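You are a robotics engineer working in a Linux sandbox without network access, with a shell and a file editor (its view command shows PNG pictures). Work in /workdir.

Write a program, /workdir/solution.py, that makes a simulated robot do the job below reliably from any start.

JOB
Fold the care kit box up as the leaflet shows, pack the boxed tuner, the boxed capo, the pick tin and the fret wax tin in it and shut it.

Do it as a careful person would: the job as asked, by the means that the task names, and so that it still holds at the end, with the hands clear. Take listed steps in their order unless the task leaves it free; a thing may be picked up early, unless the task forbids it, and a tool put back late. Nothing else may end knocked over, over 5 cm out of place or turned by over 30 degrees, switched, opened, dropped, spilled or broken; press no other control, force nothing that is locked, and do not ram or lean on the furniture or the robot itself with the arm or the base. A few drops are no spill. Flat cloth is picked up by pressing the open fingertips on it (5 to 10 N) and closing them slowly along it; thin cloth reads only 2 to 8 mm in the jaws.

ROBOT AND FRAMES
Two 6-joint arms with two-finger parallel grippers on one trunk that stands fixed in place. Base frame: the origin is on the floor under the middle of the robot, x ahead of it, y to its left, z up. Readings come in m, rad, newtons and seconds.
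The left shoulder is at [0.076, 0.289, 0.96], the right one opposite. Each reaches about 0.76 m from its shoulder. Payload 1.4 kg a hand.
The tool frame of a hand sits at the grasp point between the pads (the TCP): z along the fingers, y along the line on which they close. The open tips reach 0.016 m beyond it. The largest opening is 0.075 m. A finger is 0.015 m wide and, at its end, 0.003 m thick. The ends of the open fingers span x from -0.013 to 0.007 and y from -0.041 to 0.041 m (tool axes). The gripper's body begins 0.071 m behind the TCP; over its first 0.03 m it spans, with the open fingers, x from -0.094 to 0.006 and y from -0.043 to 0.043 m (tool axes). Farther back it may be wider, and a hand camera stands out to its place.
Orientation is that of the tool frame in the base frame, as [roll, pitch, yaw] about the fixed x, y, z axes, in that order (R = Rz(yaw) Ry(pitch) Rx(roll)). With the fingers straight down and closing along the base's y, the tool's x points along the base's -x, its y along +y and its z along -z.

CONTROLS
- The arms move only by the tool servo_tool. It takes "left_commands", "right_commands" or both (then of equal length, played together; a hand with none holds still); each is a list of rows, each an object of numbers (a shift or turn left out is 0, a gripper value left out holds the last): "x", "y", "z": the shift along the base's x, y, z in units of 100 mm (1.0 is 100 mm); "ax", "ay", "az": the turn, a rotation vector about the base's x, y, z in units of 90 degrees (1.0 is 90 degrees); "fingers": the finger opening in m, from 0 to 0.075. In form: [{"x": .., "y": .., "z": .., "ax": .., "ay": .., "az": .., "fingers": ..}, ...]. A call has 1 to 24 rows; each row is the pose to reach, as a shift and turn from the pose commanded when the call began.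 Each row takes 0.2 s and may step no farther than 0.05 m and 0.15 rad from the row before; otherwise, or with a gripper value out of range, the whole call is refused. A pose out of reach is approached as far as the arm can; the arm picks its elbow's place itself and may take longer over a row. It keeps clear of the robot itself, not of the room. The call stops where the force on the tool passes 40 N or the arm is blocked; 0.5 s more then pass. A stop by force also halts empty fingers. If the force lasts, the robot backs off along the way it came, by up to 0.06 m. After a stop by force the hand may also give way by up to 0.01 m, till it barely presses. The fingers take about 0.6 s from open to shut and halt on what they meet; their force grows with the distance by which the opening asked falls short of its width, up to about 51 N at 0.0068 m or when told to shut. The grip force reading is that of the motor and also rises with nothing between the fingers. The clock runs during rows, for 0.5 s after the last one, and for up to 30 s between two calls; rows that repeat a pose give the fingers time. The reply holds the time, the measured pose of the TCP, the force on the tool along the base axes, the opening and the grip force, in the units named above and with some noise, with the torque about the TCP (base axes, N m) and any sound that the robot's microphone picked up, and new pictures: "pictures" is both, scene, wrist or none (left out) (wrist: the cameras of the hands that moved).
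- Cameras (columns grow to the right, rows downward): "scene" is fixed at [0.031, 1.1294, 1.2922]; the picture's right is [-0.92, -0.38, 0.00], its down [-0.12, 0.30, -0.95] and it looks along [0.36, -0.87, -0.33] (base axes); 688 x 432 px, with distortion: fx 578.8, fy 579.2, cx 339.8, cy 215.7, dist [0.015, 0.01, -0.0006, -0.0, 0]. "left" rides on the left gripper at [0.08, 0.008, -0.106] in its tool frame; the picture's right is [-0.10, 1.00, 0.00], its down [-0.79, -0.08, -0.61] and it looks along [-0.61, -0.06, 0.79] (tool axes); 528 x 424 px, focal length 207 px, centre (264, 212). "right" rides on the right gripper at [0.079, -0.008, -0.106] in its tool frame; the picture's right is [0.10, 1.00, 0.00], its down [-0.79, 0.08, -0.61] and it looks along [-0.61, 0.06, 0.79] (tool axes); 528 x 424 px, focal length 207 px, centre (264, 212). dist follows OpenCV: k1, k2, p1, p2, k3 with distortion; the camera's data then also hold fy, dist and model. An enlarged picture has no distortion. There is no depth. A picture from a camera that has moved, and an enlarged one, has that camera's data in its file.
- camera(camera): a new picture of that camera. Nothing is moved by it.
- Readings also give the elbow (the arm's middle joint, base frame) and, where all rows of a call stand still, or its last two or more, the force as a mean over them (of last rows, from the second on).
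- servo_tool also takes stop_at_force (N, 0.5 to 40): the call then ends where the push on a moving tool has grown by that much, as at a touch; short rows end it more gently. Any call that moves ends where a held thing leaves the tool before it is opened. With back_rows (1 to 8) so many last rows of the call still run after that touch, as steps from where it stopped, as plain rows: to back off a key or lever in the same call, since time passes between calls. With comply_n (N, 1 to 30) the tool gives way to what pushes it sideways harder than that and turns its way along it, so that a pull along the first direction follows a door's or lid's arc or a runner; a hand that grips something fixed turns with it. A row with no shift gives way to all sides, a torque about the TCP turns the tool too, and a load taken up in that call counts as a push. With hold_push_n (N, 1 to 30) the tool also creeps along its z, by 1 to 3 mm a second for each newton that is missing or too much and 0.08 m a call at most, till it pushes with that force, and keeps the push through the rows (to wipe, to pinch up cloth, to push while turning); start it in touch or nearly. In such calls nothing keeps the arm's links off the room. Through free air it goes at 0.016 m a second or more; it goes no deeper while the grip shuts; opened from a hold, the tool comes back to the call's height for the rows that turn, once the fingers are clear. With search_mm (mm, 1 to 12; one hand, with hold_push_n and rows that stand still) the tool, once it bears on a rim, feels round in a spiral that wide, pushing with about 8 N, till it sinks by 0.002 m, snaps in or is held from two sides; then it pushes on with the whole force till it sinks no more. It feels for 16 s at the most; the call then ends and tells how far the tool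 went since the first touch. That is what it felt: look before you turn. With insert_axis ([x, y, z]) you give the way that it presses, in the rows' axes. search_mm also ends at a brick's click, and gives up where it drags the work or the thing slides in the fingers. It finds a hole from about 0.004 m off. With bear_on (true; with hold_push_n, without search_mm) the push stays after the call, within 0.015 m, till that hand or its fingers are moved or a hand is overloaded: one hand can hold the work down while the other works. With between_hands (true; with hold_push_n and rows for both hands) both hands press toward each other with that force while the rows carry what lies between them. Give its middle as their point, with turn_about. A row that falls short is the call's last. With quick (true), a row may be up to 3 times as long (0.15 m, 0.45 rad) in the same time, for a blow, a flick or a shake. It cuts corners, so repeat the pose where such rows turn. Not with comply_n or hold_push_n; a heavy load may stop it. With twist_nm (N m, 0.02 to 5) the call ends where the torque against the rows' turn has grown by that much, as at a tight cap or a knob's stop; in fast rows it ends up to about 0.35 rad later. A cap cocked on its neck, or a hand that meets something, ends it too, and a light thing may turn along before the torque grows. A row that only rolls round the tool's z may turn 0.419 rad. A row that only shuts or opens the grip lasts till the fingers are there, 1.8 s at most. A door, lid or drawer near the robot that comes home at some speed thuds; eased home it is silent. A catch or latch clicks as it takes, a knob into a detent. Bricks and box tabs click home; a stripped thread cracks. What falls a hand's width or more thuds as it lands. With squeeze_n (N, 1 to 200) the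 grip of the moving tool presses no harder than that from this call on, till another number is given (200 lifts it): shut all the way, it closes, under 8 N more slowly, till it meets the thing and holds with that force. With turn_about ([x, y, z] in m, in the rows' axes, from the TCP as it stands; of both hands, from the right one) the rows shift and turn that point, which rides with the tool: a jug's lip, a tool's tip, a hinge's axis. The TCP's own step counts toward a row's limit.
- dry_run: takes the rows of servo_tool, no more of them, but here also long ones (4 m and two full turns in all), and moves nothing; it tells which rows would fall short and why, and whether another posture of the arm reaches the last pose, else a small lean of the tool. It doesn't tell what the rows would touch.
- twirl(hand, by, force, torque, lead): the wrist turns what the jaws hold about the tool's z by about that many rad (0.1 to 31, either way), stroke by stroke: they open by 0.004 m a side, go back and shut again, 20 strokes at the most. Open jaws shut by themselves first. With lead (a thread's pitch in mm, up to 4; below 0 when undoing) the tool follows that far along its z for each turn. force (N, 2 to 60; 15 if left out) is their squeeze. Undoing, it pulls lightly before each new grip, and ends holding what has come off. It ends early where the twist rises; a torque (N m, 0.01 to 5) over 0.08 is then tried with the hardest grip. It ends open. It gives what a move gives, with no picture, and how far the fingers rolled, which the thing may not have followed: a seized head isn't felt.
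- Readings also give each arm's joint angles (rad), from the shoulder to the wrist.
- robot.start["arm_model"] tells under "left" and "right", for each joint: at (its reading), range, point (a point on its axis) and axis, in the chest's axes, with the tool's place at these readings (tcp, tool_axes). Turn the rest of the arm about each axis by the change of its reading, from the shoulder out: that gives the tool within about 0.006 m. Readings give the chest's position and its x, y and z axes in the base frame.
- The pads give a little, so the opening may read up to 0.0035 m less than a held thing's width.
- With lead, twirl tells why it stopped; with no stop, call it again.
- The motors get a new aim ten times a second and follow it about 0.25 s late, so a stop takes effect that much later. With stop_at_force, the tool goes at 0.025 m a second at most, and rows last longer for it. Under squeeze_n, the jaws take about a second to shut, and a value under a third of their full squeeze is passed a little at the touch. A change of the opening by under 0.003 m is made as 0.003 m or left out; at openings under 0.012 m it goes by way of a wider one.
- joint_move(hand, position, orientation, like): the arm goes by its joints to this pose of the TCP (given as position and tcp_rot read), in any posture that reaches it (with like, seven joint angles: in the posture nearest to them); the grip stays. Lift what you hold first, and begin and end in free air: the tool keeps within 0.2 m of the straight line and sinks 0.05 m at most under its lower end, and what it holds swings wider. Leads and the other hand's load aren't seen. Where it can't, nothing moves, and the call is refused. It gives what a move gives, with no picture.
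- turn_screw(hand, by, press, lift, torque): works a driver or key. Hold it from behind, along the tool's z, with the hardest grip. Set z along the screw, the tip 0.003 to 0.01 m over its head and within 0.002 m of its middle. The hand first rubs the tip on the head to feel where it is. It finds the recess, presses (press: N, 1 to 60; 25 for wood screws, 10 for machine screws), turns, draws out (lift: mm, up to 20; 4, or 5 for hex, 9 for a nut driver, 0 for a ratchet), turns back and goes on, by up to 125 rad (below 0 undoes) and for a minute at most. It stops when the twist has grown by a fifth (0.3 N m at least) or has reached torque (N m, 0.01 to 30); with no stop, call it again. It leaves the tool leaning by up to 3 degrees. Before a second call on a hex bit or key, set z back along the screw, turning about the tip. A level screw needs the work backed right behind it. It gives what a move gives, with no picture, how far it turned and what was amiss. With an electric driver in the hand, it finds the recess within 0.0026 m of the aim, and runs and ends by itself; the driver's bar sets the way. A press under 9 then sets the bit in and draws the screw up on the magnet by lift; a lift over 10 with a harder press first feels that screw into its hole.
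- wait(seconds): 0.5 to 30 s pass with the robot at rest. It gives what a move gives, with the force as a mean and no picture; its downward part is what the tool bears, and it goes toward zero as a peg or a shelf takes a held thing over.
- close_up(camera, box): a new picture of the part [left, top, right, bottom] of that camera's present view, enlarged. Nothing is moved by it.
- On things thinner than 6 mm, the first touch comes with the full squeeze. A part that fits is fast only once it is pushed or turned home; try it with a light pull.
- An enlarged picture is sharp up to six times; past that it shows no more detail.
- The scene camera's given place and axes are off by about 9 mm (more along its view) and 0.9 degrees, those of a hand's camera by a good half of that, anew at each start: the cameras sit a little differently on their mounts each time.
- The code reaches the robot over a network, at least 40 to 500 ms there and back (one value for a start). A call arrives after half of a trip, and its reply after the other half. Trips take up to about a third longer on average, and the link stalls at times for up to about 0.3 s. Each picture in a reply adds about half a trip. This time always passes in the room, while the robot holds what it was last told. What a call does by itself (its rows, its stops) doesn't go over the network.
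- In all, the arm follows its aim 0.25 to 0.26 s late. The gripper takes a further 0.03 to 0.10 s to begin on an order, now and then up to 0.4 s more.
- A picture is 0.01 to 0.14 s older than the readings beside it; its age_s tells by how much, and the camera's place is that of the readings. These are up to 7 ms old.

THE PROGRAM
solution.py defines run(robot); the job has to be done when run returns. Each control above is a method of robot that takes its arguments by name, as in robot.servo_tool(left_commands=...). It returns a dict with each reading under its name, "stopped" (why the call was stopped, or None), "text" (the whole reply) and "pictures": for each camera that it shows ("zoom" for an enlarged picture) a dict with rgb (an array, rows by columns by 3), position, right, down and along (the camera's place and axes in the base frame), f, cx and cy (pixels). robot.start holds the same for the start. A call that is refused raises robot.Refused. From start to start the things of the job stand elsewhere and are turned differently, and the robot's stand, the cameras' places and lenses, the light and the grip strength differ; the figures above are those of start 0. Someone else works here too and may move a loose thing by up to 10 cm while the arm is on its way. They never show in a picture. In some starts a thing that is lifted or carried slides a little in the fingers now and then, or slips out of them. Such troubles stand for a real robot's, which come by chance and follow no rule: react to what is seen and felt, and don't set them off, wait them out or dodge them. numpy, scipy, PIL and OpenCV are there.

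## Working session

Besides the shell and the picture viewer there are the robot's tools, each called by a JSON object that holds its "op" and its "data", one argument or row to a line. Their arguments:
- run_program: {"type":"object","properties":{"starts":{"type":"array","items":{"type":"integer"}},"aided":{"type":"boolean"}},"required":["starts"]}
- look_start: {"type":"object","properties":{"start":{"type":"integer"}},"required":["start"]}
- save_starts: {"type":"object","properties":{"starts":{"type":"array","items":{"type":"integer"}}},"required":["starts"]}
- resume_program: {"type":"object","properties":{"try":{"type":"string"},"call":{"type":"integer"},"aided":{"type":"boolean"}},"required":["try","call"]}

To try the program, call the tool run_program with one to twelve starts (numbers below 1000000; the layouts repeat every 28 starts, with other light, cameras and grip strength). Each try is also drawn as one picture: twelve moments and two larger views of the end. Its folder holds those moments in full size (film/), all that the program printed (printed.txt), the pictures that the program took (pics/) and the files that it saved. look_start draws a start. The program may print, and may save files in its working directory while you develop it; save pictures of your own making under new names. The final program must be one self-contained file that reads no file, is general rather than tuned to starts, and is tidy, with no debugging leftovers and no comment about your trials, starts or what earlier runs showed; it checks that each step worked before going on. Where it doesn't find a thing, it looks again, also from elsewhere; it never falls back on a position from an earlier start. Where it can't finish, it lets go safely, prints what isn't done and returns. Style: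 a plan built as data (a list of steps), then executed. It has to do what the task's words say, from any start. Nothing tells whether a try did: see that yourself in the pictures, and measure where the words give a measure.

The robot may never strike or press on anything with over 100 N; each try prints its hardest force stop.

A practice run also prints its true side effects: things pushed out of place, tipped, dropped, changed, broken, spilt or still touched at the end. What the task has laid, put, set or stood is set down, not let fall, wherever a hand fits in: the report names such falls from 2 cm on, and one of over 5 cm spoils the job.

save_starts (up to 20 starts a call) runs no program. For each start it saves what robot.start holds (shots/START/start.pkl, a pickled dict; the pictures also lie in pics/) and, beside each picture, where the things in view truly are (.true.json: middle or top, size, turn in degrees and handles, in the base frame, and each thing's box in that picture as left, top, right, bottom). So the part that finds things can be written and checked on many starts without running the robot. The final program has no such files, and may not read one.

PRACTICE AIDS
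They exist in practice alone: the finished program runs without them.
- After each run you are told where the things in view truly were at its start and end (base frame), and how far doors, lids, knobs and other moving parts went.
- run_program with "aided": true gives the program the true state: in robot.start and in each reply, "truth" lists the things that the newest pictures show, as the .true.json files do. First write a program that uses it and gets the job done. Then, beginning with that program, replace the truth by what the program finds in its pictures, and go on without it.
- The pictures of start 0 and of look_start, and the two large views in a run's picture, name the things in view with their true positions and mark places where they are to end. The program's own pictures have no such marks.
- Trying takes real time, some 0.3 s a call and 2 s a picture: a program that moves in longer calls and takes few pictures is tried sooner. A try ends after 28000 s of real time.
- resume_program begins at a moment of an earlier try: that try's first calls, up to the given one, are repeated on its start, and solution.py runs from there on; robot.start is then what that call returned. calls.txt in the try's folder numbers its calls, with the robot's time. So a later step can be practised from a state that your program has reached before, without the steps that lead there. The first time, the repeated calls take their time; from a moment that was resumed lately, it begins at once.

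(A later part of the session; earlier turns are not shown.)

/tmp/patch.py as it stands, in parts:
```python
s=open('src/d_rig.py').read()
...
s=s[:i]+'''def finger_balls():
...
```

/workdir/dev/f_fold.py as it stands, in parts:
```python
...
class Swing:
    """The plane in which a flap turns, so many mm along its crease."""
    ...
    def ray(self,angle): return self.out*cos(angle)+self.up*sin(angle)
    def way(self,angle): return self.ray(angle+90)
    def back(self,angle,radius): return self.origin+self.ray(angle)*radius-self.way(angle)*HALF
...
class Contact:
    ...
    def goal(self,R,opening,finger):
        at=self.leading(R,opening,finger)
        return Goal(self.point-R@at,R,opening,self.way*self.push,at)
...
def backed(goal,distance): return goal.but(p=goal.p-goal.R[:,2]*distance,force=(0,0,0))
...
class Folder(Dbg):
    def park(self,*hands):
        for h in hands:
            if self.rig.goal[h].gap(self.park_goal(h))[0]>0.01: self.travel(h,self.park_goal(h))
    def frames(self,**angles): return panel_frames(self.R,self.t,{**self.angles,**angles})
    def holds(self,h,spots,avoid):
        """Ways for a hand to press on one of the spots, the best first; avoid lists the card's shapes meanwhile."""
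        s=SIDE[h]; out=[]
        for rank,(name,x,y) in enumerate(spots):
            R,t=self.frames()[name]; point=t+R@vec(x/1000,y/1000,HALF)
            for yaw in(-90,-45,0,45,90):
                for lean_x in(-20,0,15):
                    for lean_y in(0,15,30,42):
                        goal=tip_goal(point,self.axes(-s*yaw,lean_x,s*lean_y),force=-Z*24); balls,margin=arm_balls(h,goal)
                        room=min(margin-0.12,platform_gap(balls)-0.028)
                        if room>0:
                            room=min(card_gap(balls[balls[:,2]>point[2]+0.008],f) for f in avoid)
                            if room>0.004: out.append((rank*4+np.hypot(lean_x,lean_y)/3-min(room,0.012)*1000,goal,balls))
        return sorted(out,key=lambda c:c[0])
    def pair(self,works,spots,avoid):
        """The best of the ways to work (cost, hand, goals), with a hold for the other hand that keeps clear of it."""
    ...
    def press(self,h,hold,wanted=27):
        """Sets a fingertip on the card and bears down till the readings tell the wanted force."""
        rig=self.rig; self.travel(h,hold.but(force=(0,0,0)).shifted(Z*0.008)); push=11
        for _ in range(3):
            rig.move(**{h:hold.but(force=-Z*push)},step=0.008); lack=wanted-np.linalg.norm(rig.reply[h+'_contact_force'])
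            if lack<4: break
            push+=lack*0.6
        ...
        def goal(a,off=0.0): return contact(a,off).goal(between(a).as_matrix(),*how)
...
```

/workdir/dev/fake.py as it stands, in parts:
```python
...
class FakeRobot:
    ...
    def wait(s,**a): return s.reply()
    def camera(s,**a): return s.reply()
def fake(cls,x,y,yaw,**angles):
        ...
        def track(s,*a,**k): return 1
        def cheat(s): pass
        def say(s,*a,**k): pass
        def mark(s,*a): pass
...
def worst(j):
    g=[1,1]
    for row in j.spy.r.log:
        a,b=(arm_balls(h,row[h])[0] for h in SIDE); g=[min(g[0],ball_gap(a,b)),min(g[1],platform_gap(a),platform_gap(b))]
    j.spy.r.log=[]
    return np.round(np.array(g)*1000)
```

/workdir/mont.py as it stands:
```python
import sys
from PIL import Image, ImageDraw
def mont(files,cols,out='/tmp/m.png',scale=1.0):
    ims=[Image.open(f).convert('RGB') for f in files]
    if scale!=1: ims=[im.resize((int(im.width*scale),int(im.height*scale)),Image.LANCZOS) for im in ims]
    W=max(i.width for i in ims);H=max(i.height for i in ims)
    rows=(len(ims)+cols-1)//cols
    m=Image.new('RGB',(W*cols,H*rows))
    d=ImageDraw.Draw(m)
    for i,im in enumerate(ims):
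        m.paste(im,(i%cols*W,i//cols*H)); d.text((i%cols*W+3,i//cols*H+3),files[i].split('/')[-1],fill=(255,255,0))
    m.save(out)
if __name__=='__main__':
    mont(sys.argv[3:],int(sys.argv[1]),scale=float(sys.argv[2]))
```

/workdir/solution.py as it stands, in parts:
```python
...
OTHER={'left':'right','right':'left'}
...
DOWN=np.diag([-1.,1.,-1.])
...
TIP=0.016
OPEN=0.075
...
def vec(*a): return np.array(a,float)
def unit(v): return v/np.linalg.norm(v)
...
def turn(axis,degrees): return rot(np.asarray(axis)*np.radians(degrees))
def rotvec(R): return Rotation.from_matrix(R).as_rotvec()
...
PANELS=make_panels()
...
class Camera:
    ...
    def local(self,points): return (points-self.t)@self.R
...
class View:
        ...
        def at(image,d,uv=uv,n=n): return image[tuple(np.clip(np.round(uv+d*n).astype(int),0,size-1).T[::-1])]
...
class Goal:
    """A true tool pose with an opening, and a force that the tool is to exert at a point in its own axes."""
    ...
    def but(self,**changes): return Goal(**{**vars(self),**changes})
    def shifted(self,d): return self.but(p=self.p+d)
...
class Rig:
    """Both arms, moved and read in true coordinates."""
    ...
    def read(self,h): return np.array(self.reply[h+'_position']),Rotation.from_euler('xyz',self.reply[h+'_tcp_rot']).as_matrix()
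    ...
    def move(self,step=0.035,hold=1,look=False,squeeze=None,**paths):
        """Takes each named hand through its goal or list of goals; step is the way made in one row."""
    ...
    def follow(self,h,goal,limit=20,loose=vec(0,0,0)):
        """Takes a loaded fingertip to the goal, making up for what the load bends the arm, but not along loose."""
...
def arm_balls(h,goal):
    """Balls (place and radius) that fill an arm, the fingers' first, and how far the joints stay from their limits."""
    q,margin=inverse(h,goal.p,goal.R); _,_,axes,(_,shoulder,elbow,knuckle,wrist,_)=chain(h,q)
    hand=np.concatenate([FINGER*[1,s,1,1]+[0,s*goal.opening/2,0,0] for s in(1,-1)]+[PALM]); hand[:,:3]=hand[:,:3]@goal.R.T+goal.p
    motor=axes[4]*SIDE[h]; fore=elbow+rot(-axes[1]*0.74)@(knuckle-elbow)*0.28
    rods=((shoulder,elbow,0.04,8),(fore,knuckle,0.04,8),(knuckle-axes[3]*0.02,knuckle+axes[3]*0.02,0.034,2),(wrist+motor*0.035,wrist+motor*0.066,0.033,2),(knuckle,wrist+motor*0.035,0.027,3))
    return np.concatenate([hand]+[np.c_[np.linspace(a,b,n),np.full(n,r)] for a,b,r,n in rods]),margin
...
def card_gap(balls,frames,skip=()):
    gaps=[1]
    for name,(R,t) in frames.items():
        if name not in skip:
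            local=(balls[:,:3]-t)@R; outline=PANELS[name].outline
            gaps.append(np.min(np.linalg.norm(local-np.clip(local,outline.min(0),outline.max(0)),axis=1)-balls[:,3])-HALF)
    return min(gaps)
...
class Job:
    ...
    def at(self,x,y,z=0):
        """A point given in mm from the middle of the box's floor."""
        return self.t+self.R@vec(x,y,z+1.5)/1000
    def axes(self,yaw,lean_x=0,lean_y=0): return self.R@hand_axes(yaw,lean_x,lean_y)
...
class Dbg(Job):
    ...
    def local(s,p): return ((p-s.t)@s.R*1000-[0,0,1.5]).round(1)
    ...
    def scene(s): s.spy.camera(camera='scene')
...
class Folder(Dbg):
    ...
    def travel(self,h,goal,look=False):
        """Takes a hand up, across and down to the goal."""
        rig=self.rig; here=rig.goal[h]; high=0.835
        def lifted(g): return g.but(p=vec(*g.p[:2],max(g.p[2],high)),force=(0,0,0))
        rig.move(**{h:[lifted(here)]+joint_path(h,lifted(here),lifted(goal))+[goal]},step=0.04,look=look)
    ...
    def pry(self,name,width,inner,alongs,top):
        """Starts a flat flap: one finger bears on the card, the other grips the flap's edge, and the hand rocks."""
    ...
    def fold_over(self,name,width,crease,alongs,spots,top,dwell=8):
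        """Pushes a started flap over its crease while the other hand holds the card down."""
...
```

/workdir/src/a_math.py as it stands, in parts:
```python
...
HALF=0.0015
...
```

{"op": "resume_program", "data": {
  "try": "057_start10",
  "call": 185,
  "aided": true
}}

```text
start 10: the program ran to its end; ended at 467 s after 32 calls; force stops 0; side effects: none; picture: runs/059_start10/film.png
truly, at the start (base frame, m): care kit box middle [0.423, 0.015, 0.754], turned -178.0 degrees; boxed tuner middle [0.451, 0.339, 0.764], turned 111.0 degrees; care kit box inside top [0.423, 0.014, 0.756], turned -178.0 degrees; boxed capo middle [0.307, 0.292, 0.762], turned -53.0 degrees; pick tin middle [0.38, -0.401, 0.761], turned 11.0 degrees; fret wax tin middle [0.298, -0.387, 0.762], turned -26.0 degrees; care kit box right front ear middle [0.309, 0.114, 0.754], turned to -0.0 degrees (shut 90.0, open 0.0); care kit box right lid wing middle [0.329, -0.187, 0.754], turned to 0.0 degrees (shut 90.0, open 0.0); care kit box lid middle [0.429, -0.181, 0.754], turned to 0.0 degrees (shut 90.0, open 0.0); care kit box right back ear middle [0.316, -0.088, 0.754], turned to 0.0 degrees (shut 90.0, open 0.0); care kit box wall top middle [0.419, 0.143, 0.754], turned to -0.0 degrees (shut 90.0, open 0.0); care kit box inner wall middle [0.418, 0.17, 0.754], turned to 0.0 degrees (shut 90.0, open 0.0); care kit box front wall middle [0.42, 0.116, 0.754], turned to -0.0 degrees (shut 90.0, open 0.0); care kit box back wall middle [0.426, -0.085, 0.754], turned to -0.0 degrees (shut 90.0, open 0.0); care kit box lid flap middle [0.432, -0.272, 0.754], turned to 0.0 degrees (shut 90.0, open 0.0); care kit box right side middle [0.313, 0.012, 0.754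], turned to 0.0 degrees (shut 90.0, open 0.0)
truly, at the end (base frame, m): care kit box middle [0.394, 0.032, 0.755], turned 172.0 degrees; boxed tuner middle [0.451, 0.339, 0.764], turned 111.0 degrees; care kit box inside top [0.394, 0.03, 0.756], turned 172.0 degrees; boxed capo middle [0.307, 0.293, 0.762], turned -53.0 degrees; pick tin middle [0.38, -0.401, 0.761], turned 11.0 degrees; fret wax tin middle [0.298, -0.386, 0.762], turned -26.0 degrees; care kit box lid flap middle [0.355, -0.252, 0.755], turned to 0.1 degrees (shut 90.0, open 0.0); care kit box lid middle [0.367, -0.162, 0.754], turned to 0.2 degrees (shut 90.0, open 0.0); care kit box left lid wing middle [0.466, -0.179, 0.755], turned to 0.2 degrees (shut 90.0, open 0.0); care kit box right lid wing middle [0.267, -0.152, 0.755], turned to 0.2 degrees (shut 90.0, open 0.0); care kit box right front ear middle [0.347, 0.113, 0.779], turned to 89.6 degrees (shut 90.0, open 0.0); care kit box wall top middle [0.404, 0.105, 0.803], turned to 80.0 degrees (shut 90.0, open 0.0); care kit box front wall middle [0.405, 0.108, 0.779], turned to 89.5 degrees (shut 90.0, open 0.0); care kit box inner wall middle [0.404, 0.101, 0.78], turned to 99.0 degrees (shut 90.0, open 0.0); teal t-shirt middle [0.608, -0.681, 0.772], its own corners (two of the hem, then the upper outer ends) [[0.529, -0.685, 0.741], [0.601, -0.677, 0.741], [0.657, -0.779, 0.741], [0.553, -0.604, 0.741]], the middle of its top edge [0.692, -0.703, 0.745], 20% lying open; care kit box back wall middle [0.38, -0.068, 0.755], turned to -0.3 degrees (shut 90.0, open 0.0)
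truly, parts that move: care kit box right front ear turns from 90 (shut) to 0 (open) degrees: -0 at the start, -0 to 90 on the way, 89.6 at the end; care kit box right lid wing turns from 90 (shut) to 0 (open) degrees: 0 at the start, 0 to 0.2 on the way, 0.2 at the end; care kit box lid turns from 90 (shut) to 0 (open) degrees: 0 at the start, 0 to 2.8 on the way, 0.2 at the end; care kit box right back ear turns from 90 (shut) to 0 (open) degrees: 0 at the start, 0 to 82.4 on the way, 82.4 at the end; care kit box wall top turns from 90 (shut) to 0 (open) degrees: -0 at the start, -0 to 81.4 on the way, 80 at the end; care kit box inner wall turns from 90 (shut) to 0 (open) degrees: 0 at the start, 0 to 125.2 on the way, 99 at the end; care kit box front wall turns from 90 (shut) to 0 (open) degrees: -0 at the start, -0 to 90.6 on the way, 89.5 at the end; care kit box back wall turns from 90 (shut) to 0 (open) degrees: -0 at the start, -3.7 to -0 on the way, -0.3 at the end
  audit 75 151 [32.4 76.4 52. ] est [33.6 79.8 51.4] [-18.2  48.4  22.3] est [-16.4  51.1  21.4]
190 roll [37. 77. 56.][37.5 72.9 51.6] A[-16.5  51.1  21.3]: tip[36.2 75.2 51.6] F[-4 -2  8] o65 g0 W=90 T=25 I=119 F=86 N=86 FF=? NF=90 box(390,28,-6)
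  audit 62 139 [32.6 76.5 52.2] est [34.5 81.6 50.1] [-18.4  50.5  21.3] est [-16.1  54.6  19.3]
194 roll [37. 77. 54.][38.2 74.5 50.1] A[-16.1  54.6  19.3]: tip[37.6 75.9 50.1] F[-5 -8 13] o65 g0 W=90 T=26 I=122 F=86 N=86 FF=? NF=90 box(390,29,-6 tilt 1)
  audit 71 151 [33.6 76.5 51.3] est [34.3 81.8 48.5] [-18.9  53.7  20.4] est [-18.  58.  18.]
199 roll [37. 77. 54.][37.6 74.5 48.5] A[-18.2  58.   17.9]: tip[37.2 75.8 48.6] F[ -6 -11  18] o66 g1 W=90 T=28 I=124 F=87 N=87 FF=? NF=90 box(390,29,-7 tilt 1)
  audit 75 152 [33.5 76.5 50.6] est [34.9 80.7 47.5] [-19.7  56.2  19.4] est [-18.4  59.6  17. ]
201 roll [37. 76. 54.][37.8 73.3 47.7] A[-18.6  59.5  16.8]: tip[37.1 75.7 47.7] F[ -8 -10  22] o66 g2 W=90 T=31 I=125 F=87 N=87 FF=? NF=90 box(390,29,-7 tilt 1)
  audit 59 136 [32.8 75.7 48.9] est [35.5 79.7 47.8] [-21.3  59.5  16.6] est [-19.4  63.1  17.1]
203 roll [37. 74. 53.][37.7 72.  48.1] A[-19.6  63.   17. ]: tip[37.1 74.8 48.1] F[-10  -9  24] o66 g2 W=90 T=39 I=125 F=87 N=87 FF=? NF=90 box(391,30,-7 tilt 1)
  audit 57 125 [33.9 74.4 48.9] est [35.9 78.9 45.4] [-22.3  64.1  17.8] est [-20.4  67.8  15. ]
205 roll [37. 72. 52.][37.4 71.  45.5] A[-20.7  67.7  14.9]: tip[37.2 73.3 45.6] F[-11  -8  25] o66 g3 W=90 T=49 I=123 F=88 N=88 FF=? NF=90 box(391,30,-7 tilt 1)
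  audit 59 113 [33.6 73.  48.6] est [37.8 78.1 43.5] [-23.2  66.1  17.6] est [-19.1  71.3  12.8]
207 roll [37. 71. 50.][38.7 70.1 43.5] A[-19.4  71.2  12.6]: tip[39.  71.4 43.7] F[-10  -9  24] o66 g3 W=91 T=59 I=120 F=88 N=88 FF=? NF=90 box(392,31,-7 tilt 1)
  >> heard click, click
  audit 55 104 [33.8 69.7 46.5] est [40.8 72.2 44.3] [-23.3  66.   15.8] est [-15.9  68.   12.8]
212 roll [37. 70. 49.][41.2 64.2 44.6] A[-16.4  68.   12.6]: tip[41.5 68.  44.7] F[-6 -7 20] o66 g5 W=90 T=81 I=99 F=89 N=89 FF=? NF=90 box(393,32,-8)
214 free: tip[-14.3  45.3 112.3] F[-1  0 -3] o65 g0 W=90 T=80 I=99 F=? N=? FF=? NF=90 box(394,32,-8)
0.4473684210526316 [0.3799 0.0383 0.7545]
217 end: W=90 T=80 I=99 F=? N=? FF=? NF=90 FB=? NB=? box(394,32,-8)
```

```bash
cd /workdir; python3 mont.py 3 1 $(ls runs/059_start10/audit_*.png | sed -n '1p;3p;5p;6p;7p;8p')
```

```text
(no output)
```

View /tmp/m.png

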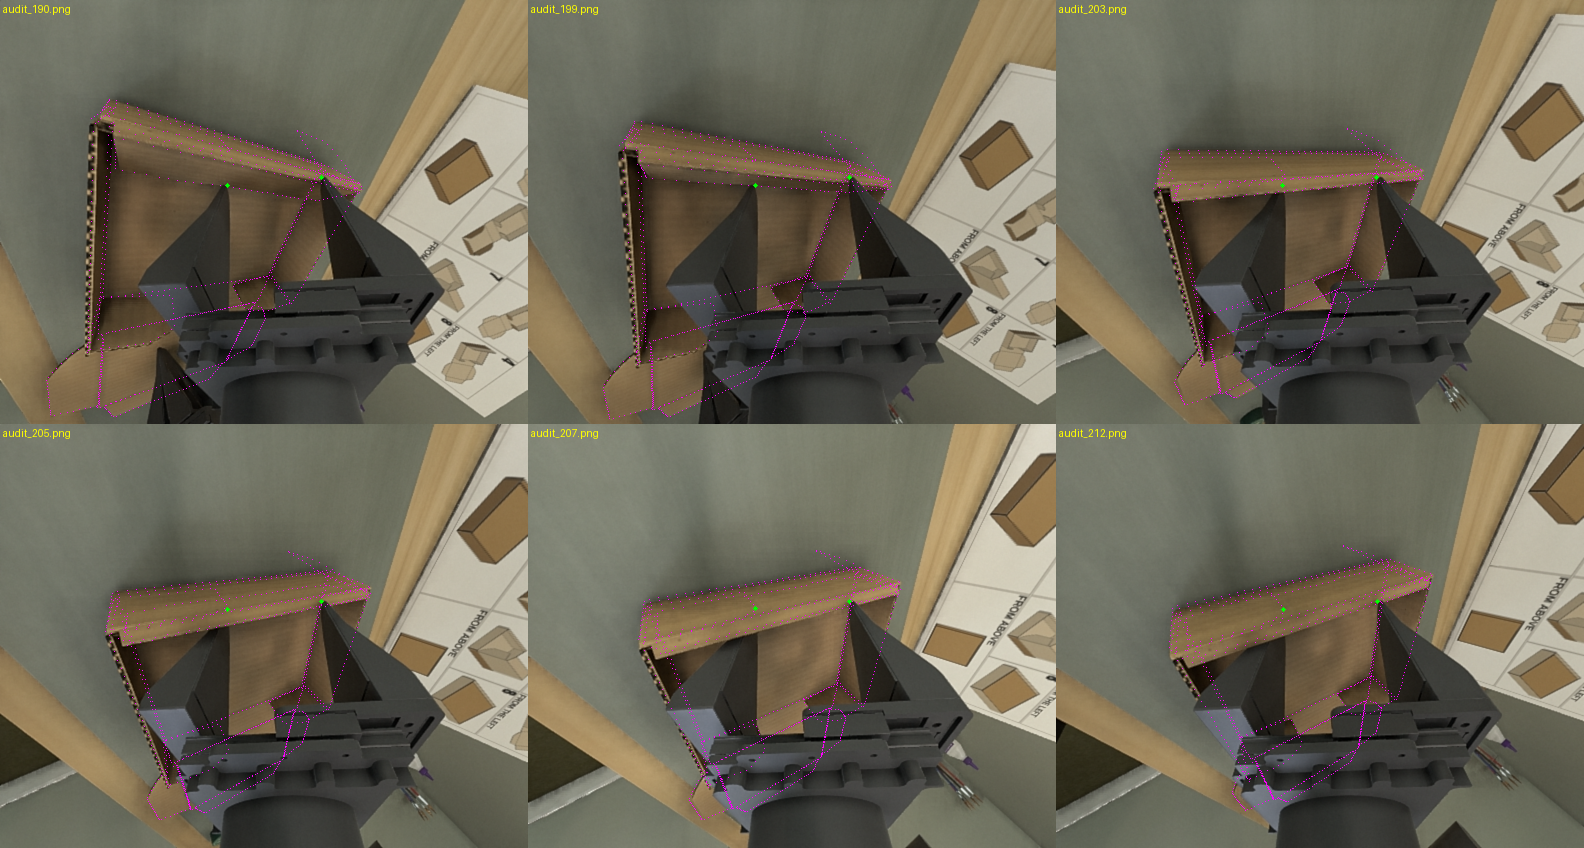

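```bash
cd /workdir; cat > dev/e32.py <<'P'
def run(robot):
    j=Folder(robot); rig=j.rig
    def look():
        g=Goal(j.at(-20,-150,130),j.axes(0,0,-10),OPEN); j.travel('right',g,look=True); j.cheat(); print(j.track('right'),j.t)
    if j.stage=='front':
        j.angles.update(W=90,T=80,I=100,F=89,N=89,FF=90,NF=90); look()
    for name,crease,alongs,spots in(('NW',0.13,[('right',-215),('left',-200)],[('L',30,-140),('L',0,-140),('B',0,-115)]),('FW',0.13,[('right',-215),('left',-200)],[('L',-30,-140),('L',0,-140),('B',0,-115)]),('LF',0.155,[('right',-10),('right',15)],[('L',0,-150),('L',0,-135)])):
        if j.angles.get(name,0)>60: continue
        for top in(18,26,30):
            j.pry(name,0.040,0.021,alongs,top)
            if j.angles[name]>13: break
        j.fold_over(name,0.040,crease,alongs,spots,168); j.mark(name)
    j.scene(); j.say('end',None,'NW FW LF')
P
./mk e32; cat > /tmp/t.py <<'P'
exec(open('solution.py').read()); exec(open('dev/fake.py').read())
for box in((0.39,0.03,-8),(0.40,0.2,10),(0.40,-0.04,0)):
  j=fake(Folder,*box,W=90,T=80,I=100,F=89,N=89,FF=90,NF=90,FB=85,NB=85)
  for name,crease,alongs,spots in(('NW',0.13,[('right',-215),('left',-200)],[('L',30,-140),('L',0,-140),('B',0,-115)]),('FW',0.13,[('right',-215),('left',-200)],[('L',-30,-140),('L',0,-140),('B',0,-115)]),('LF',0.155,[('right',-10),('right',15)],[('L',0,-150),('L',0,-135)])):
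    try:
      j.pry(name,0.04,0.021,alongs,25); j.angles[name]=17; j.fold_over(name,0.04,crease,alongs,spots,168); print(worst(j))
    except Trouble as e: print(box,name,e)
    j.angles[name]=92
P
python3 /tmp/t.py | grep -v '^1 \|^\[ *-\?[0-9.]* *-[0-9.]* .*\] \['; ./mk e32 059 front
```

```text
NW right 1 [ 0.  0. 82.]
NW right -1 hold [  28.3 -135.8   15.9] [-16. -19.  -8.]
[26. 29.]
FW right 1 [ -0.  -0. -98.]
FW right 1 hold [ -35.6 -139.8   15.5] [  2. -28. -96.]
[44. 52.]
LF right -1 [ 0.  0. -8.]
LF right -1 hold [  -1.5 -126.8   14.2] [-31. -18.  -8.]
[65. 40.]
NW right 1 [ 10.  -9. 100.]
NW right 1 hold [  26.4 -135.6   17. ] [-16.  14.  10.]
[42. 52.]
FW left 1 [-22. -27. -78.]
(0.4, 0.2, 10) FW no way for the two hands to reach
LF right -1 [  1. -12.  10.]
LF right -1 hold [  -1.5 -126.8   14.2] [-28. -23.  10.]
[63. 52.]
NW right -1 [ -0.  -0. -90.]
NW right -1 hold [  28.5 -131.8   14.2] [-30. -20.   0.]
[26. 52.]
FW right 1 [ -0.  -0. -90.]
FW right 1 hold [ -35.6 -139.8   15.5] [  4. -27. -88.]
[33. 52.]
LF right -1 [0. 0. 0.]
LF right -1 hold [  -1.5 -126.8   14.2] [-30. -20.   0.]
[65. 52.]resume 059_start10 call 216
```

{"op": "resume_program", "data": {
  "try": "059_start10",
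  "call": 216,
  "aided": true
}}

```text
start 10: the program ran to its end; ended at 632 s after 66 calls; force stops 0; side effects: none; picture: runs/060_start10/film.png
truly, at the start (base frame, m): care kit box middle [0.423, 0.015, 0.754], turned -178.0 degrees; boxed tuner middle [0.451, 0.339, 0.764], turned 111.0 degrees; care kit box inside top [0.423, 0.014, 0.756], turned -178.0 degrees; boxed capo middle [0.307, 0.292, 0.762], turned -53.0 degrees; pick tin middle [0.38, -0.401, 0.761], turned 11.0 degrees; fret wax tin middle [0.298, -0.387, 0.762], turned -26.0 degrees; care kit box right front ear middle [0.309, 0.114, 0.754], turned to -0.0 degrees (shut 90.0, open 0.0); care kit box right lid wing middle [0.329, -0.187, 0.754], turned to 0.0 degrees (shut 90.0, open 0.0); care kit box lid middle [0.429, -0.181, 0.754], turned to 0.0 degrees (shut 90.0, open 0.0); care kit box right back ear middle [0.316, -0.088, 0.754], turned to 0.0 degrees (shut 90.0, open 0.0); care kit box wall top middle [0.419, 0.143, 0.754], turned to -0.0 degrees (shut 90.0, open 0.0); care kit box inner wall middle [0.418, 0.17, 0.754], turned to 0.0 degrees (shut 90.0, open 0.0); care kit box front wall middle [0.42, 0.116, 0.754], turned to -0.0 degrees (shut 90.0, open 0.0); care kit box back wall middle [0.426, -0.085, 0.754], turned to -0.0 degrees (shut 90.0, open 0.0); care kit box lid flap middle [0.432, -0.272, 0.754], turned to 0.0 degrees (shut 90.0, open 0.0); care kit box right side middle [0.313, 0.012, 0.754], turned to 0.0 degrees (shut 90.0, open 0.0)
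truly, at the end (base frame, m): care kit box middle [0.4, 0.028, 0.754], turned 173.0 degrees; boxed tuner middle [0.451, 0.339, 0.764], turned 111.0 degrees; care kit box inside top [0.4, 0.026, 0.756], turned 173.0 degrees; boxed capo middle [0.308, 0.292, 0.762], turned -53.0 degrees; pick tin middle [0.38, -0.401, 0.761], turned 11.0 degrees; fret wax tin middle [0.298, -0.386, 0.762], turned -26.0 degrees; care kit box lid flap middle [0.366, -0.233, 0.774], turned to 102.8 degrees (shut 90.0, open 0.0); care kit box lid middle [0.375, -0.167, 0.754], turned to 0.0 degrees (shut 90.0, open 0.0); care kit box right lid wing middle [0.297, -0.16, 0.772], turned to 101.1 degrees (shut 90.0, open 0.0); care kit box left lid wing middle [0.452, -0.18, 0.772], turned to 102.8 degrees (shut 90.0, open 0.0); care kit box back wall middle [0.387, -0.072, 0.754], turned to -0.0 degrees (shut 90.0, open 0.0); care kit box right back ear middle [0.33, -0.041, 0.779], turned to 82.3 degrees (shut 90.0, open 0.0); care kit box left back ear middle [0.45, -0.054, 0.779], turned to 86.6 degrees (shut 90.0, open 0.0); packing board middle [0.425, -0.031, 0.746], turned -88.0 degrees; care kit box right side middle [0.314, 0.039, 0.779], turned to 88.7 degrees (shut 90.0, open 0.0); care kit box left side middle [0.486, 0.017, 0.779], turned to 88.7 degrees (shut 90.0, open 0.0)
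truly, parts that move: care kit box right front ear turns from 90 (shut) to 0 (open) degrees: -0 at the start, -0 to 90 on the way, 89.6 at the end; care kit box right lid wing turns from 90 (shut) to 0 (open) degrees: 0 at the start, 0 to 170 on the way, 101.1 at the end; care kit box lid turns from 90 (shut) to 0 (open) degrees: 0 at the start, 0 to 2.9 on the way, 0 at the end; care kit box right back ear turns from 90 (shut) to 0 (open) degrees: 0 at the start, 0 to 82.4 on the way, 82.3 at the end; care kit box wall top turns from 90 (shut) to 0 (open) degrees: -0 at the start, -0 to 81.4 on the way, 80 at the end; care kit box inner wall turns from 90 (shut) to 0 (open) degrees: 0 at the start, 0 to 125.2 on the way, 99.1 at the end; care kit box front wall turns from 90 (shut) to 0 (open) degrees: -0 at the start, -0 to 90.6 on the way, 89.5 at the end; care kit box back wall turns from 90 (shut) to 0 (open) degrees: -0 at the start, -3.7 to -0 on the way, -0 at the end
3874 0.0357 0.7545]
229 up: tip[-102.5 -215.4   58.9] F[3 2 0] o75 g0 NW=20 box(395,31,-8)
NW right -1 hold [  28.3 -135.8   15.8] [-16. -19.  -7.]
235 mid: tip[-107.8 -217.7   18.2] F[-3  1 -6] o60 g2 NW=47 box(394,30,-7)
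236 top: tip[ -53.1 -217.5    3.4] F[-2  2  6] o60 g0 NW=168 box(394,30,-7)
238 free: tip[ -83.9 -217.2   64.1] F[ 0  1 -3] o60 g0 NW=101 box(395,29,-7)
0.9662921348314607 [0.3847 0.0338 0.7545]
FW right 1 [ -0.  -0. -96.]
[  58.3 -217.2   -2.2] [ 125.7 -217.1   -5.6]
243 grip: tip[  59.5 -217.1   -2.2] F[ 5 -1 28] o62 g17 FW=1 box(396,29,-7)
244 tilt 0.054: tip[  62.1 -216.8   -3.8] F[-2 -4 27] o56 g9 FW=31 box(395,30,-7)
0.9885057471264368 [0.3855 0.0338 0.7545]
245 up: tip[ 102.  -214.6   60.9] F[-4  0  1] o74 g0 FW=10 box(395,30,-7)
FW right 1 [ -0.  -0. -96.]
[  57.3 -217.4   -1. ] [ 124.8 -217.6   -4.3]
249 grip: tip[  59.2 -216.9   -2. ] F[ 1 -2 26] o63 g17 FW=11 box(397,29,-7)
250 tilt 0.049: tip[  63.3 -217.1   -4.3] F[-1 -2 20] o51 g5 FW=56 box(397,30,-7)
0.9882352941176471 [0.387  0.0335 0.7545]
251 up: tip[ 100.1 -215.2   60.5] F[-4  0  0] o75 g0 FW=25 box(397,30,-7)
FW right 1 hold [ -35.6 -139.8   15.4] [  3. -28. -94.]
256 mid: tip[ 106.3 -216.3   17.6] F[ 6 -2 -4] o60 g1 FW=55 box(398,29,-7)
257 top: tip[  49.3 -218.9    2.3] F[ 2 -2 11] o60 g0 FW=172 box(398,29,-7)
259 free: tip[  87.6 -216.7   62.9] F[ 0  0 -2] o60 g0 FW=103 box(399,29,-7)
0.9203539823008849 [0.3906 0.0313 0.7545]
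LF right -1 [ 0.  0. -7.]
[ -11.1 -250.1   -1. ] [ -11.2 -317.6   -3.1]
264 grip: tip[ -12.2 -250.4   -1. ] F[ 2 -2 24] o56 g0 LF=0 box(399,29,-7)
265 tilt 0.054: tip[ -10.8 -250.7    0.6] F[ 1  0 22] o49 g0 LF=1 box(399,29,-7)
0.8909090909090909 [0.3891 0.0327 0.7545]
266 up: tip[  -7.4 -287.5   59.1] F[ 3  1 -1] o74 g0 LF=1 box(399,29,-7)
LF right -1 [ 0.  0. -6.]
[ -11.1 -248.6   -0.6] [ -10.8 -316.1   -3.2]
270 grip: tip[ -11.1 -249.9   -1. ] F[ 0 -4 24] o58 g0 LF=1 box(398,27,-7)
271 tilt 0.052: tip[ -11.6 -254.5    0.6] F[ 1 -1 21] o48 g7 LF=39 box(398,28,-7)
0.891566265060241 [0.3888 0.0319 0.7545]
272 up: tip[ -10.6 -285.4   58.7] F[ 4  1 -1] o75 g0 LF=15 box(398,28,-7)
LF right -1 hold [  -1.5 -126.8   14.2] [-31. -18.  -6.]
277 mid: tip[ -10.  -297.6   21.4] F[ 0 -5 -2] o60 g2 LF=34 box(399,27,-7)
278 top: tip[ -10.7 -235.1    2.9] F[-3 -2  7] o60 g0 LF=172 box(399,27,-7)
280 free: tip[ -10.6 -267.8   67.3] F[ 0 -1 -2] o60 g0 LF=103 box(400,25,-7)
0.8870056497175142 [0.3903 0.0293 0.7545]
282 end: NW=101 FW=103 LF=103 box(400,28,-7)
```

```bash
cd /workdir; cat >> dev/f_fold.py <<'P'
    def start_back(self,top=55):
        """Pinches a wing lightly and lifts the lid by it, which breaks the back wall's crease."""
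        rig=self.rig; h='right'
        def pinch(name,finger,lean,back,opening=0.0):
            R,t=self.frames(B=back)[name]; outward=PANELS[name].outward; point=t+R@(outward*0.11+vec(0,-0.232,0))
            across=R[:,2]*finger*outward[0]; fingers=turn(self.R[:,0],-lean-back*0.55)@-Z; fingers=unit(fingers-across*(fingers@across))
            return Goal(point-fingers*0.004,np.array([np.cross(across,fingers),across,fingers]).T,opening)
        works=[(abs(lean+10)+(name=='FW')*3,h,[pinch(name,f,lean,0,0.03).shifted(Z*0.05),pinch(name,f,lean,0,0.03),pinch(name,f,lean,top,0.03)],(name,f,lean)) for name in('NW','FW') for f in(1,-1) for lean in(-10,-20,0)]
        works=[w for w in works if all(card_gap(arm_balls(h,g)[0],self.frames(B=a),[w[3][0]])>0.003 for g,a in zip(w[2][1:],(0,top)))]
        h,hold,how=self.pair(works,[('base',0,-10),('base',0,20)],[self.frames()]); print(how,'hold',self.local(hold.p),np.degrees(rotvec(hold.R@DOWN)).round())
        self.travel(h,backed(pinch(*how,0,0.03),0.04)); self.press(OTHER[h],hold,15)
        rig.move(**{h:pinch(*how,0,0.03)},step=0.02); rig.move(**{h:pinch(*how,0)},squeeze=8,hold=6)
        rig.move(**{h:[pinch(*how,a) for a in np.linspace(0,top,8)]},step=0.02,look=True); self.say('lifted',h,'B L NW FW LF')
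        rig.robot.wait(seconds=8)
        rig.move(**{h:[pinch(*how,a) for a in np.linspace(top,top*0.45,4)]},step=0.02)
        free=pinch(*how,top*0.45,0.03); rig.move(**{h:[free]*4+[backed(free,0.06)]},squeeze=200,look=True); self.say('free',h,'B L NW FW LF'); self.cheat()
    def behind_lid(self,back,lid,push,lean_x=0):
        """The goal at which the right hand's closed fingers push the lid's outer face."""
        slope=back+lid; s=Swing(self.frames(B=back,L=lid),'L',0); lean=np.interp(slope,(25,60,90,120,150),(42,32,18,8,0))
        point=s.back(lid,0.143)-s.ray(lid+max(0,100-lean-slope))*0.016; R=self.axes(0,lean_x,-lean); at=vec(-0.003,0.003*(slope<170),TIP)
        return Goal(point-R@at,R,0.0,s.way(lid)*push,at)
    def raise_back(self):
        rig=self.rig; h='right'; back,lid=self.angles['B'],self.angles['L']
        path=[self.behind_lid(a,lid+8,1.5) for a in np.linspace(back,90,8)]; start=self.behind_lid(back-8,lid,0)
        self.travel(h,backed(start,0.045).shifted(Z*0.05)); rig.move(**{h:[backed(start,0.045),start]+path},step=0.02,look=True); self.say('up',h,'B L')
        rig.follow(h,path[-1]); rig.robot.camera(camera=h); self.say('up',h,'B L FB NB')
        rig.robot.wait(seconds=8)
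        away=[self.behind_lid(a,lid,0) for a in np.linspace(90,45,5)]
        rig.move(**{h:away+[backed(away[-1],0.06)]},step=0.02,look=True); self.say('free',h,'B L NW FW LF'); self.cheat(); self.park(h,OTHER[h])
    def shut(self):
        rig=self.rig; h='right'; back,lid=self.angles['B'],self.angles['L']
        first=[self.behind_lid(a,lid+4,1.5) for a in np.linspace(back,90,5)]+[self.behind_lid(90,a,2) for a in(15,25,35)]; start=self.behind_lid(back-8,lid,0)
        hold=self.pair([(0,h,[start,first[4],first[-1]],0)],[('base',0,40)],[self.frames(B=90,L=35)])[1]
        self.press(OTHER[h],hold,12); self.travel(h,backed(start,0.045).shifted(Z*0.05)); rig.move(**{h:[backed(start,0.045),start]+first},step=0.02,look=True); self.say('shut',h,'B L NW FW LF')
        rig.move(**{OTHER[h]:backed(hold,0.08)}); self.park(OTHER[h]); self.mark('half')
        for a in(45,55,65,72,79,85,90,93):
            rig.follow(h,self.behind_lid(90,a,2)); rig.robot.camera(camera=h); self.say(f'shut {a}',h,'B L NW FW LF')
        rig.robot.wait(seconds=10)
        g=rig.goal[h].but(force=(0,0,0))
        for z in(0.005,0.015,0.04,0.1): rig.move(**{h:g.shifted(Z*z)},step=0.01,look=True); self.say('free',h,'B L NW FW LF')
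        self.park(h)
P
cat > dev/e33.py <<'P'
def run(robot):
    j=Folder(robot); rig=j.rig
    if j.stage=='LF': j.start_back(); j.raise_back(); j.mark('back')
    j.shut()
    j.scene(); j.say('end',None,'B L NW FW LF')
P
./mk e33; cat > /tmp/t.py <<'P'
exec(open('solution.py').read()); exec(open('dev/fake.py').read())
Rig.follow=lambda s,h,g,**k:(s.move(**{h:g}),1)[1]
for box in((0.39,0.03,-8),(0.40,0.2,10),(0.40,-0.04,0)):
    j=fake(Folder,*box,W=90,T=80,I=100,F=89,N=89,FF=90,NF=90,FB=85,NB=85,NW=101,FW=103,LF=103)
    try:
      j.start_back(); j.angles.update(B=25,L=3); j.raise_back(); print(worst(j)); j.angles.update(B=54); j.shut(); print(worst(j))
    except Trouble as e: print(box,e)
P
python3 /tmp/t.py; ./mk e33 060 LF
```

```text
('FW', 1, -10) hold [ 0.  -2.3 14.6] [-36. -31. -93.]
[52. 52.]
(0.39, 0.03, -8) no way for the two hands to reach
(0.4, 0.2, 10) no way for the two hands to reach
('FW', 1, -10) hold [ 0.  -2.3 14.6] [-33. -33. -86.]
[46. 52.]
(0.4, -0.04, 0) no way for the two hands to reachresume 060_start10 call 281
```

```bash
cd /workdir; python3 - <<'P'
s=open('dev/f_fold.py').read()
s=s.replace("point=t+R@vec(x/1000,y/1000,HALF)","point=t+R@vec(x/1000,y/1000,HALF*np.sign(R[2,2]))")
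s=s.replace("[('base',0,40)],[self.frames(B=90,L=35)]","[('T',0,127)],[self.frames(B=90,L=35)]")
open('dev/f_fold.py','w').write(s)
P
./mk e33; python3 /tmp/t.py; ./mk e33 060 LF
```

```text
('FW', 1, -10) hold [ 0.  -2.3 14.6] [-36. -31. -93.]
[52. 52.]
(0.39, 0.03, -8) the right hand cannot reach [0.392 0.065 0.874]
(0.4, 0.2, 10) no way for the two hands to reach
('FW', 1, -10) hold [ 0.  -2.3 14.6] [-33. -33. -86.]
[46. 52.]
[33. 52.]resume 060_start10 call 281
```

```bash
cd /workdir; sed -i 's/(25,60,90,120,150),(42,32,18,8,0))/(25,60,90,120,150),(42,32,22,22,22))/' dev/f_fold.py; ./mk e33; python3 /tmp/t.py; ./mk e33 060 LF
```

```text
('FW', 1, -10) hold [ 0.  -2.3 14.6] [-36. -31. -93.]
[52. 52.]
[60. 52.]
(0.4, 0.2, 10) no way for the two hands to reach
('FW', 1, -10) hold [ 0.  -2.3 14.6] [-33. -33. -86.]
[46. 52.]
[55. 52.]resume 060_start10 call 281
```

{"op": "resume_program", "data": {
  "try": "060_start10",
  "call": 281,
  "aided": true
}}

```text
start 10: the program ran to its end; ended at 741 s after 49 calls; force stops 0; side effects: none; picture: runs/061_start10/film.png
truly, at the start (base frame, m): care kit box middle [0.423, 0.015, 0.754], turned -178.0 degrees; boxed tuner middle [0.451, 0.339, 0.764], turned 111.0 degrees; care kit box inside top [0.423, 0.014, 0.756], turned -178.0 degrees; boxed capo middle [0.307, 0.292, 0.762], turned -53.0 degrees; pick tin middle [0.38, -0.401, 0.761], turned 11.0 degrees; fret wax tin middle [0.298, -0.387, 0.762], turned -26.0 degrees; care kit box right front ear middle [0.309, 0.114, 0.754], turned to -0.0 degrees (shut 90.0, open 0.0); care kit box right lid wing middle [0.329, -0.187, 0.754], turned to 0.0 degrees (shut 90.0, open 0.0); care kit box lid middle [0.429, -0.181, 0.754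], turned to 0.0 degrees (shut 90.0, open 0.0); care kit box right back ear middle [0.316, -0.088, 0.754], turned to 0.0 degrees (shut 90.0, open 0.0); care kit box wall top middle [0.419, 0.143, 0.754], turned to -0.0 degrees (shut 90.0, open 0.0); care kit box inner wall middle [0.418, 0.17, 0.754], turned to 0.0 degrees (shut 90.0, open 0.0); care kit box front wall middle [0.42, 0.116, 0.754], turned to -0.0 degrees (shut 90.0, open 0.0); care kit box back wall middle [0.426, -0.085, 0.754], turned to -0.0 degrees (shut 90.0, open 0.0); care kit box lid flap middle [0.432, -0.272, 0.754], turned to 0.0 degrees (shut 90.0, open 0.0); care kit box right side middle [0.313, 0.012, 0.754], turned to 0.0 degrees (shut 90.0, open 0.0)
truly, at the end (base frame, m): care kit box middle [0.444, 0.291, 0.754], turned 172.0 degrees; boxed tuner middle [0.464, 0.398, 0.751], turned 82.0 degrees; care kit box inside top [0.444, 0.29, 0.756], turned 172.0 degrees; boxed capo middle [0.308, 0.292, 0.762], turned -53.0 degrees; pick tin middle [0.38, -0.401, 0.761], turned 11.0 degrees; fret wax tin middle [0.298, -0.386, 0.762], turned -26.0 degrees; care kit box right front ear middle [0.397, 0.372, 0.779], turned to 89.6 degrees (shut 90.0, open 0.0); care kit box wall top middle [0.454, 0.364, 0.803], turned to 77.9 degrees (shut 90.0, open 0.0); care kit box front wall middle [0.454, 0.367, 0.779], turned to 89.5 degrees (shut 90.0, open 0.0); care kit box inner wall middle [0.453, 0.36, 0.78], turned to 101.0 degrees (shut 90.0, open 0.0); care kit box right side middle [0.358, 0.303, 0.779], turned to 88.6 degrees (shut 90.0, open 0.0); care kit box right back ear middle [0.374, 0.224, 0.779], turned to 83.9 degrees (shut 90.0, open 0.0); care kit box left side middle [0.531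, 0.28, 0.779], turned to 88.7 degrees (shut 90.0, open 0.0); care kit box right lid wing middle [0.346, 0.148, 0.849], turned to 101.0 degrees (shut 90.0, open 0.0); care kit box back wall middle [0.432, 0.196, 0.769], turned to 36.7 degrees (shut 90.0, open 0.0); care kit box left back ear middle [0.494, 0.209, 0.779], turned to 87.1 degrees (shut 90.0, open 0.0)
truly, parts that move: care kit box right front ear turns from 90 (shut) to 0 (open) degrees: -0 at the start, -0 to 89.7 on the way, 89.6 at the end; care kit box right lid wing turns from 90 (shut) to 0 (open) degrees: 0 at the start, 0 to 170 on the way, 101 at the end; care kit box lid turns from 90 (shut) to 0 (open) degrees: 0 at the start, -0.4 to 28.9 on the way, 8.4 at the end; care kit box right back ear turns from 90 (shut) to 0 (open) degrees: 0 at the start, 0 to 89.5 on the way, 83.9 at the end; care kit box wall top turns from 90 (shut) to 0 (open) degrees: -0 at the start, -0 to 80 on the way, 77.9 at the end; care kit box inner wall turns from 90 (shut) to 0 (open) degrees: 0 at the start, 0 to 101 on the way, 101 at the end; care kit box front wall turns from 90 (shut) to 0 (open) degrees: -0 at the start, -0 to 89.5 on the way, 89.5 at the end; care kit box back wall turns from 90 (shut) to 0 (open) degrees: -0 at the start, -0.3 to 89 on the way, 36.7 at the end
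('FW', 1, -10) hold [ 0.  -2.3 14.6] [-35. -31. -92.]
287 lifted: tip[  78.3 -137.3  126. ] F[-5 -6 -3] o3 g8 B=50 L=7 NW=? FW=104 LF=103 box(400,28,-7)
290 free: tip[  66.8 -197.7  132.8] F[ 1 -1 -3] o30 g0 B=21 L=? NW=? FW=103 LF=? box(399,26,-8)
292 up: tip[ -0.8 -59.5 174.7] F[-5 -3 -1] o0 g44 B=89 L=10 box(400,26,-8)
295 up: tip[ -1.4 -60.7 172.9] F[-1 -1  1] o0 g45 B=89 L=9 FB=? NB=90 box(400,26,-8)
297 free: tip[   1.  -244.   161.9] F[ 0  0 -3] o0 g44 B=43 L=? NW=? FW=? LF=103 box(400,26,-8)
303 shut: tip[ -3.2  -6.7 152.6] F[-7 -4  0] o0 g44 B=? L=29 NW=101 FW=103 LF=103 box(400,28,-8 tilt 4)
309 shut 45: tip[ -1.8   9.2 137.4] F[2 2 1] o0 g45 B=53 L=12 NW=101 FW=103 LF=103 box(435,197,-10)
311 shut 55: tip[ -1.2  22.6 118.8] F[-6 -5  0] o0 g44 B=49 L=11 NW=101 FW=103 LF=103 box(436,223,-9)
313 shut 65: tip[ -2.   32.8 100.4] F[-6 -5  0] o0 g44 B=51 L=12 NW=101 FW=103 LF=103 box(436,225,-8)
315 shut 72: tip[-1.8 41.1 86.7] F[ 0 -2  1] o0 g44 B=53 L=12 NW=101 FW=103 LF=103 box(436,226,-8)
317 shut 79: tip[-0.2 43.3 72.5] F[ 0 -2  2] o0 g44 B=47 L=11 NW=101 FW=103 LF=103 box(440,245,-8)
319 shut 85: tip[-1.8 48.7 58. ] F[-5 -3  1] o0 g44 B=40 L=10 NW=101 FW=103 LF=103 box(441,271,-8)
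321 shut 90: tip[-0.7 49.4 48. ] F[-1 -2  2] o0 g45 B=37 L=9 NW=101 FW=103 LF=103 box(443,283,-7)
323 shut 93: tip[-0.2 49.8 40.7] F[-5 -3  2] o0 g44 B=35 L=8 NW=101 FW=103 LF=103 box(444,291,-8 tilt 1)
325 free: tip[ 1.4 52.7 44.2] F[-2 -1 -2] o0 g44 B=35 L=8 NW=101 FW=103 LF=103 box(444,291,-8)
326 free: tip[ 0.7 51.  53.2] F[ 0  0 -2] o0 g44 B=35 L=8 NW=101 FW=103 LF=103 box(444,291,-8)
327 free: tip[-1.  49.6 80.2] F[ 1  0 -2] o0 g45 B=35 L=8 NW=101 FW=103 LF=103 box(444,291,-8)
328 free: tip[ -1.7  48.1 139.1] F[ 0 -1 -3] o0 g44 B=37 L=8 NW=101 FW=103 LF=103 box(444,291,-8)
330 end: B=? L=? NW=101 FW=? LF=? box(444,291,-8)
```

```bash
cd /workdir; python3 - <<'P'
s=open('dev/f_fold.py').read()
i=s.index("    def shut(self):")
s=s[:i]+'''    def shut(self):
        rig=self.rig; h='right'; back,lid=self.angles['B'],self.angles['L']
        def at(back,lid,push): return self.behind_lid(back,lid,push,radius=0.105)
        first=[self.behind_lid(a,lid+4,1.5) for a in np.linspace(back,70,3)]+[at(80,12,2),at(90,15,2.5),at(90,30,3)]; start=self.behind_lid(back-8,lid,0)
        rest=[at(90,a,3) for a in(45,55,65,72,79,85,90,93)]
        hold=self.pair([(0,h,[start,first[-1],rest[2],rest[-1]],0)],[('T',0,126)],[self.frames(B=90,L=a) for a in(35,60,75,90)])[1]
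        self.press(OTHER[h],hold,14); self.travel(h,backed(start,0.045).shifted(Z*0.05)); rig.move(**{h:[backed(start,0.045),start]+first},step=0.02,look=True); self.say('shut',h,'B L NW FW LF')
        for g in rest:
            rig.follow(h,g); rig.robot.camera(camera='left'); self.say(f'shut',h,'B L NW FW LF')
        rig.robot.wait(seconds=10); self.mark('down')
        g=rig.goal[h].but(force=(0,0,0))
        for z in(0.005,0.015,0.04,0.1): rig.move(**{h:g.shifted(Z*z)},step=0.01); rig.robot.camera(camera='left'); self.say('free',h,'B L NW FW LF')
        self.park(h,OTHER[h])
'''
s=s.replace("def behind_lid(self,back,lid,push,lean_x=0):","def behind_lid(self,back,lid,push,lean_x=0,radius=0.143):").replace("point=s.back(lid,0.143)","point=s.back(lid,radius)")
open('dev/f_fold.py','w').write(s)
P
./mk e33; python3 /tmp/t.py; ./mk e33 061 back
```

```text
('FW', 1, -10) hold [ 0.  -2.3 14.6] [-36. -31. -93.]
[52. 52.]
[52. 52.]
(0.4, 0.2, 10) no way for the two hands to reach
('FW', 1, -10) hold [ 0.  -2.3 14.6] [-33. -33. -86.]
[46. 52.]
[61. 52.]resume 061_start10 call 299
```

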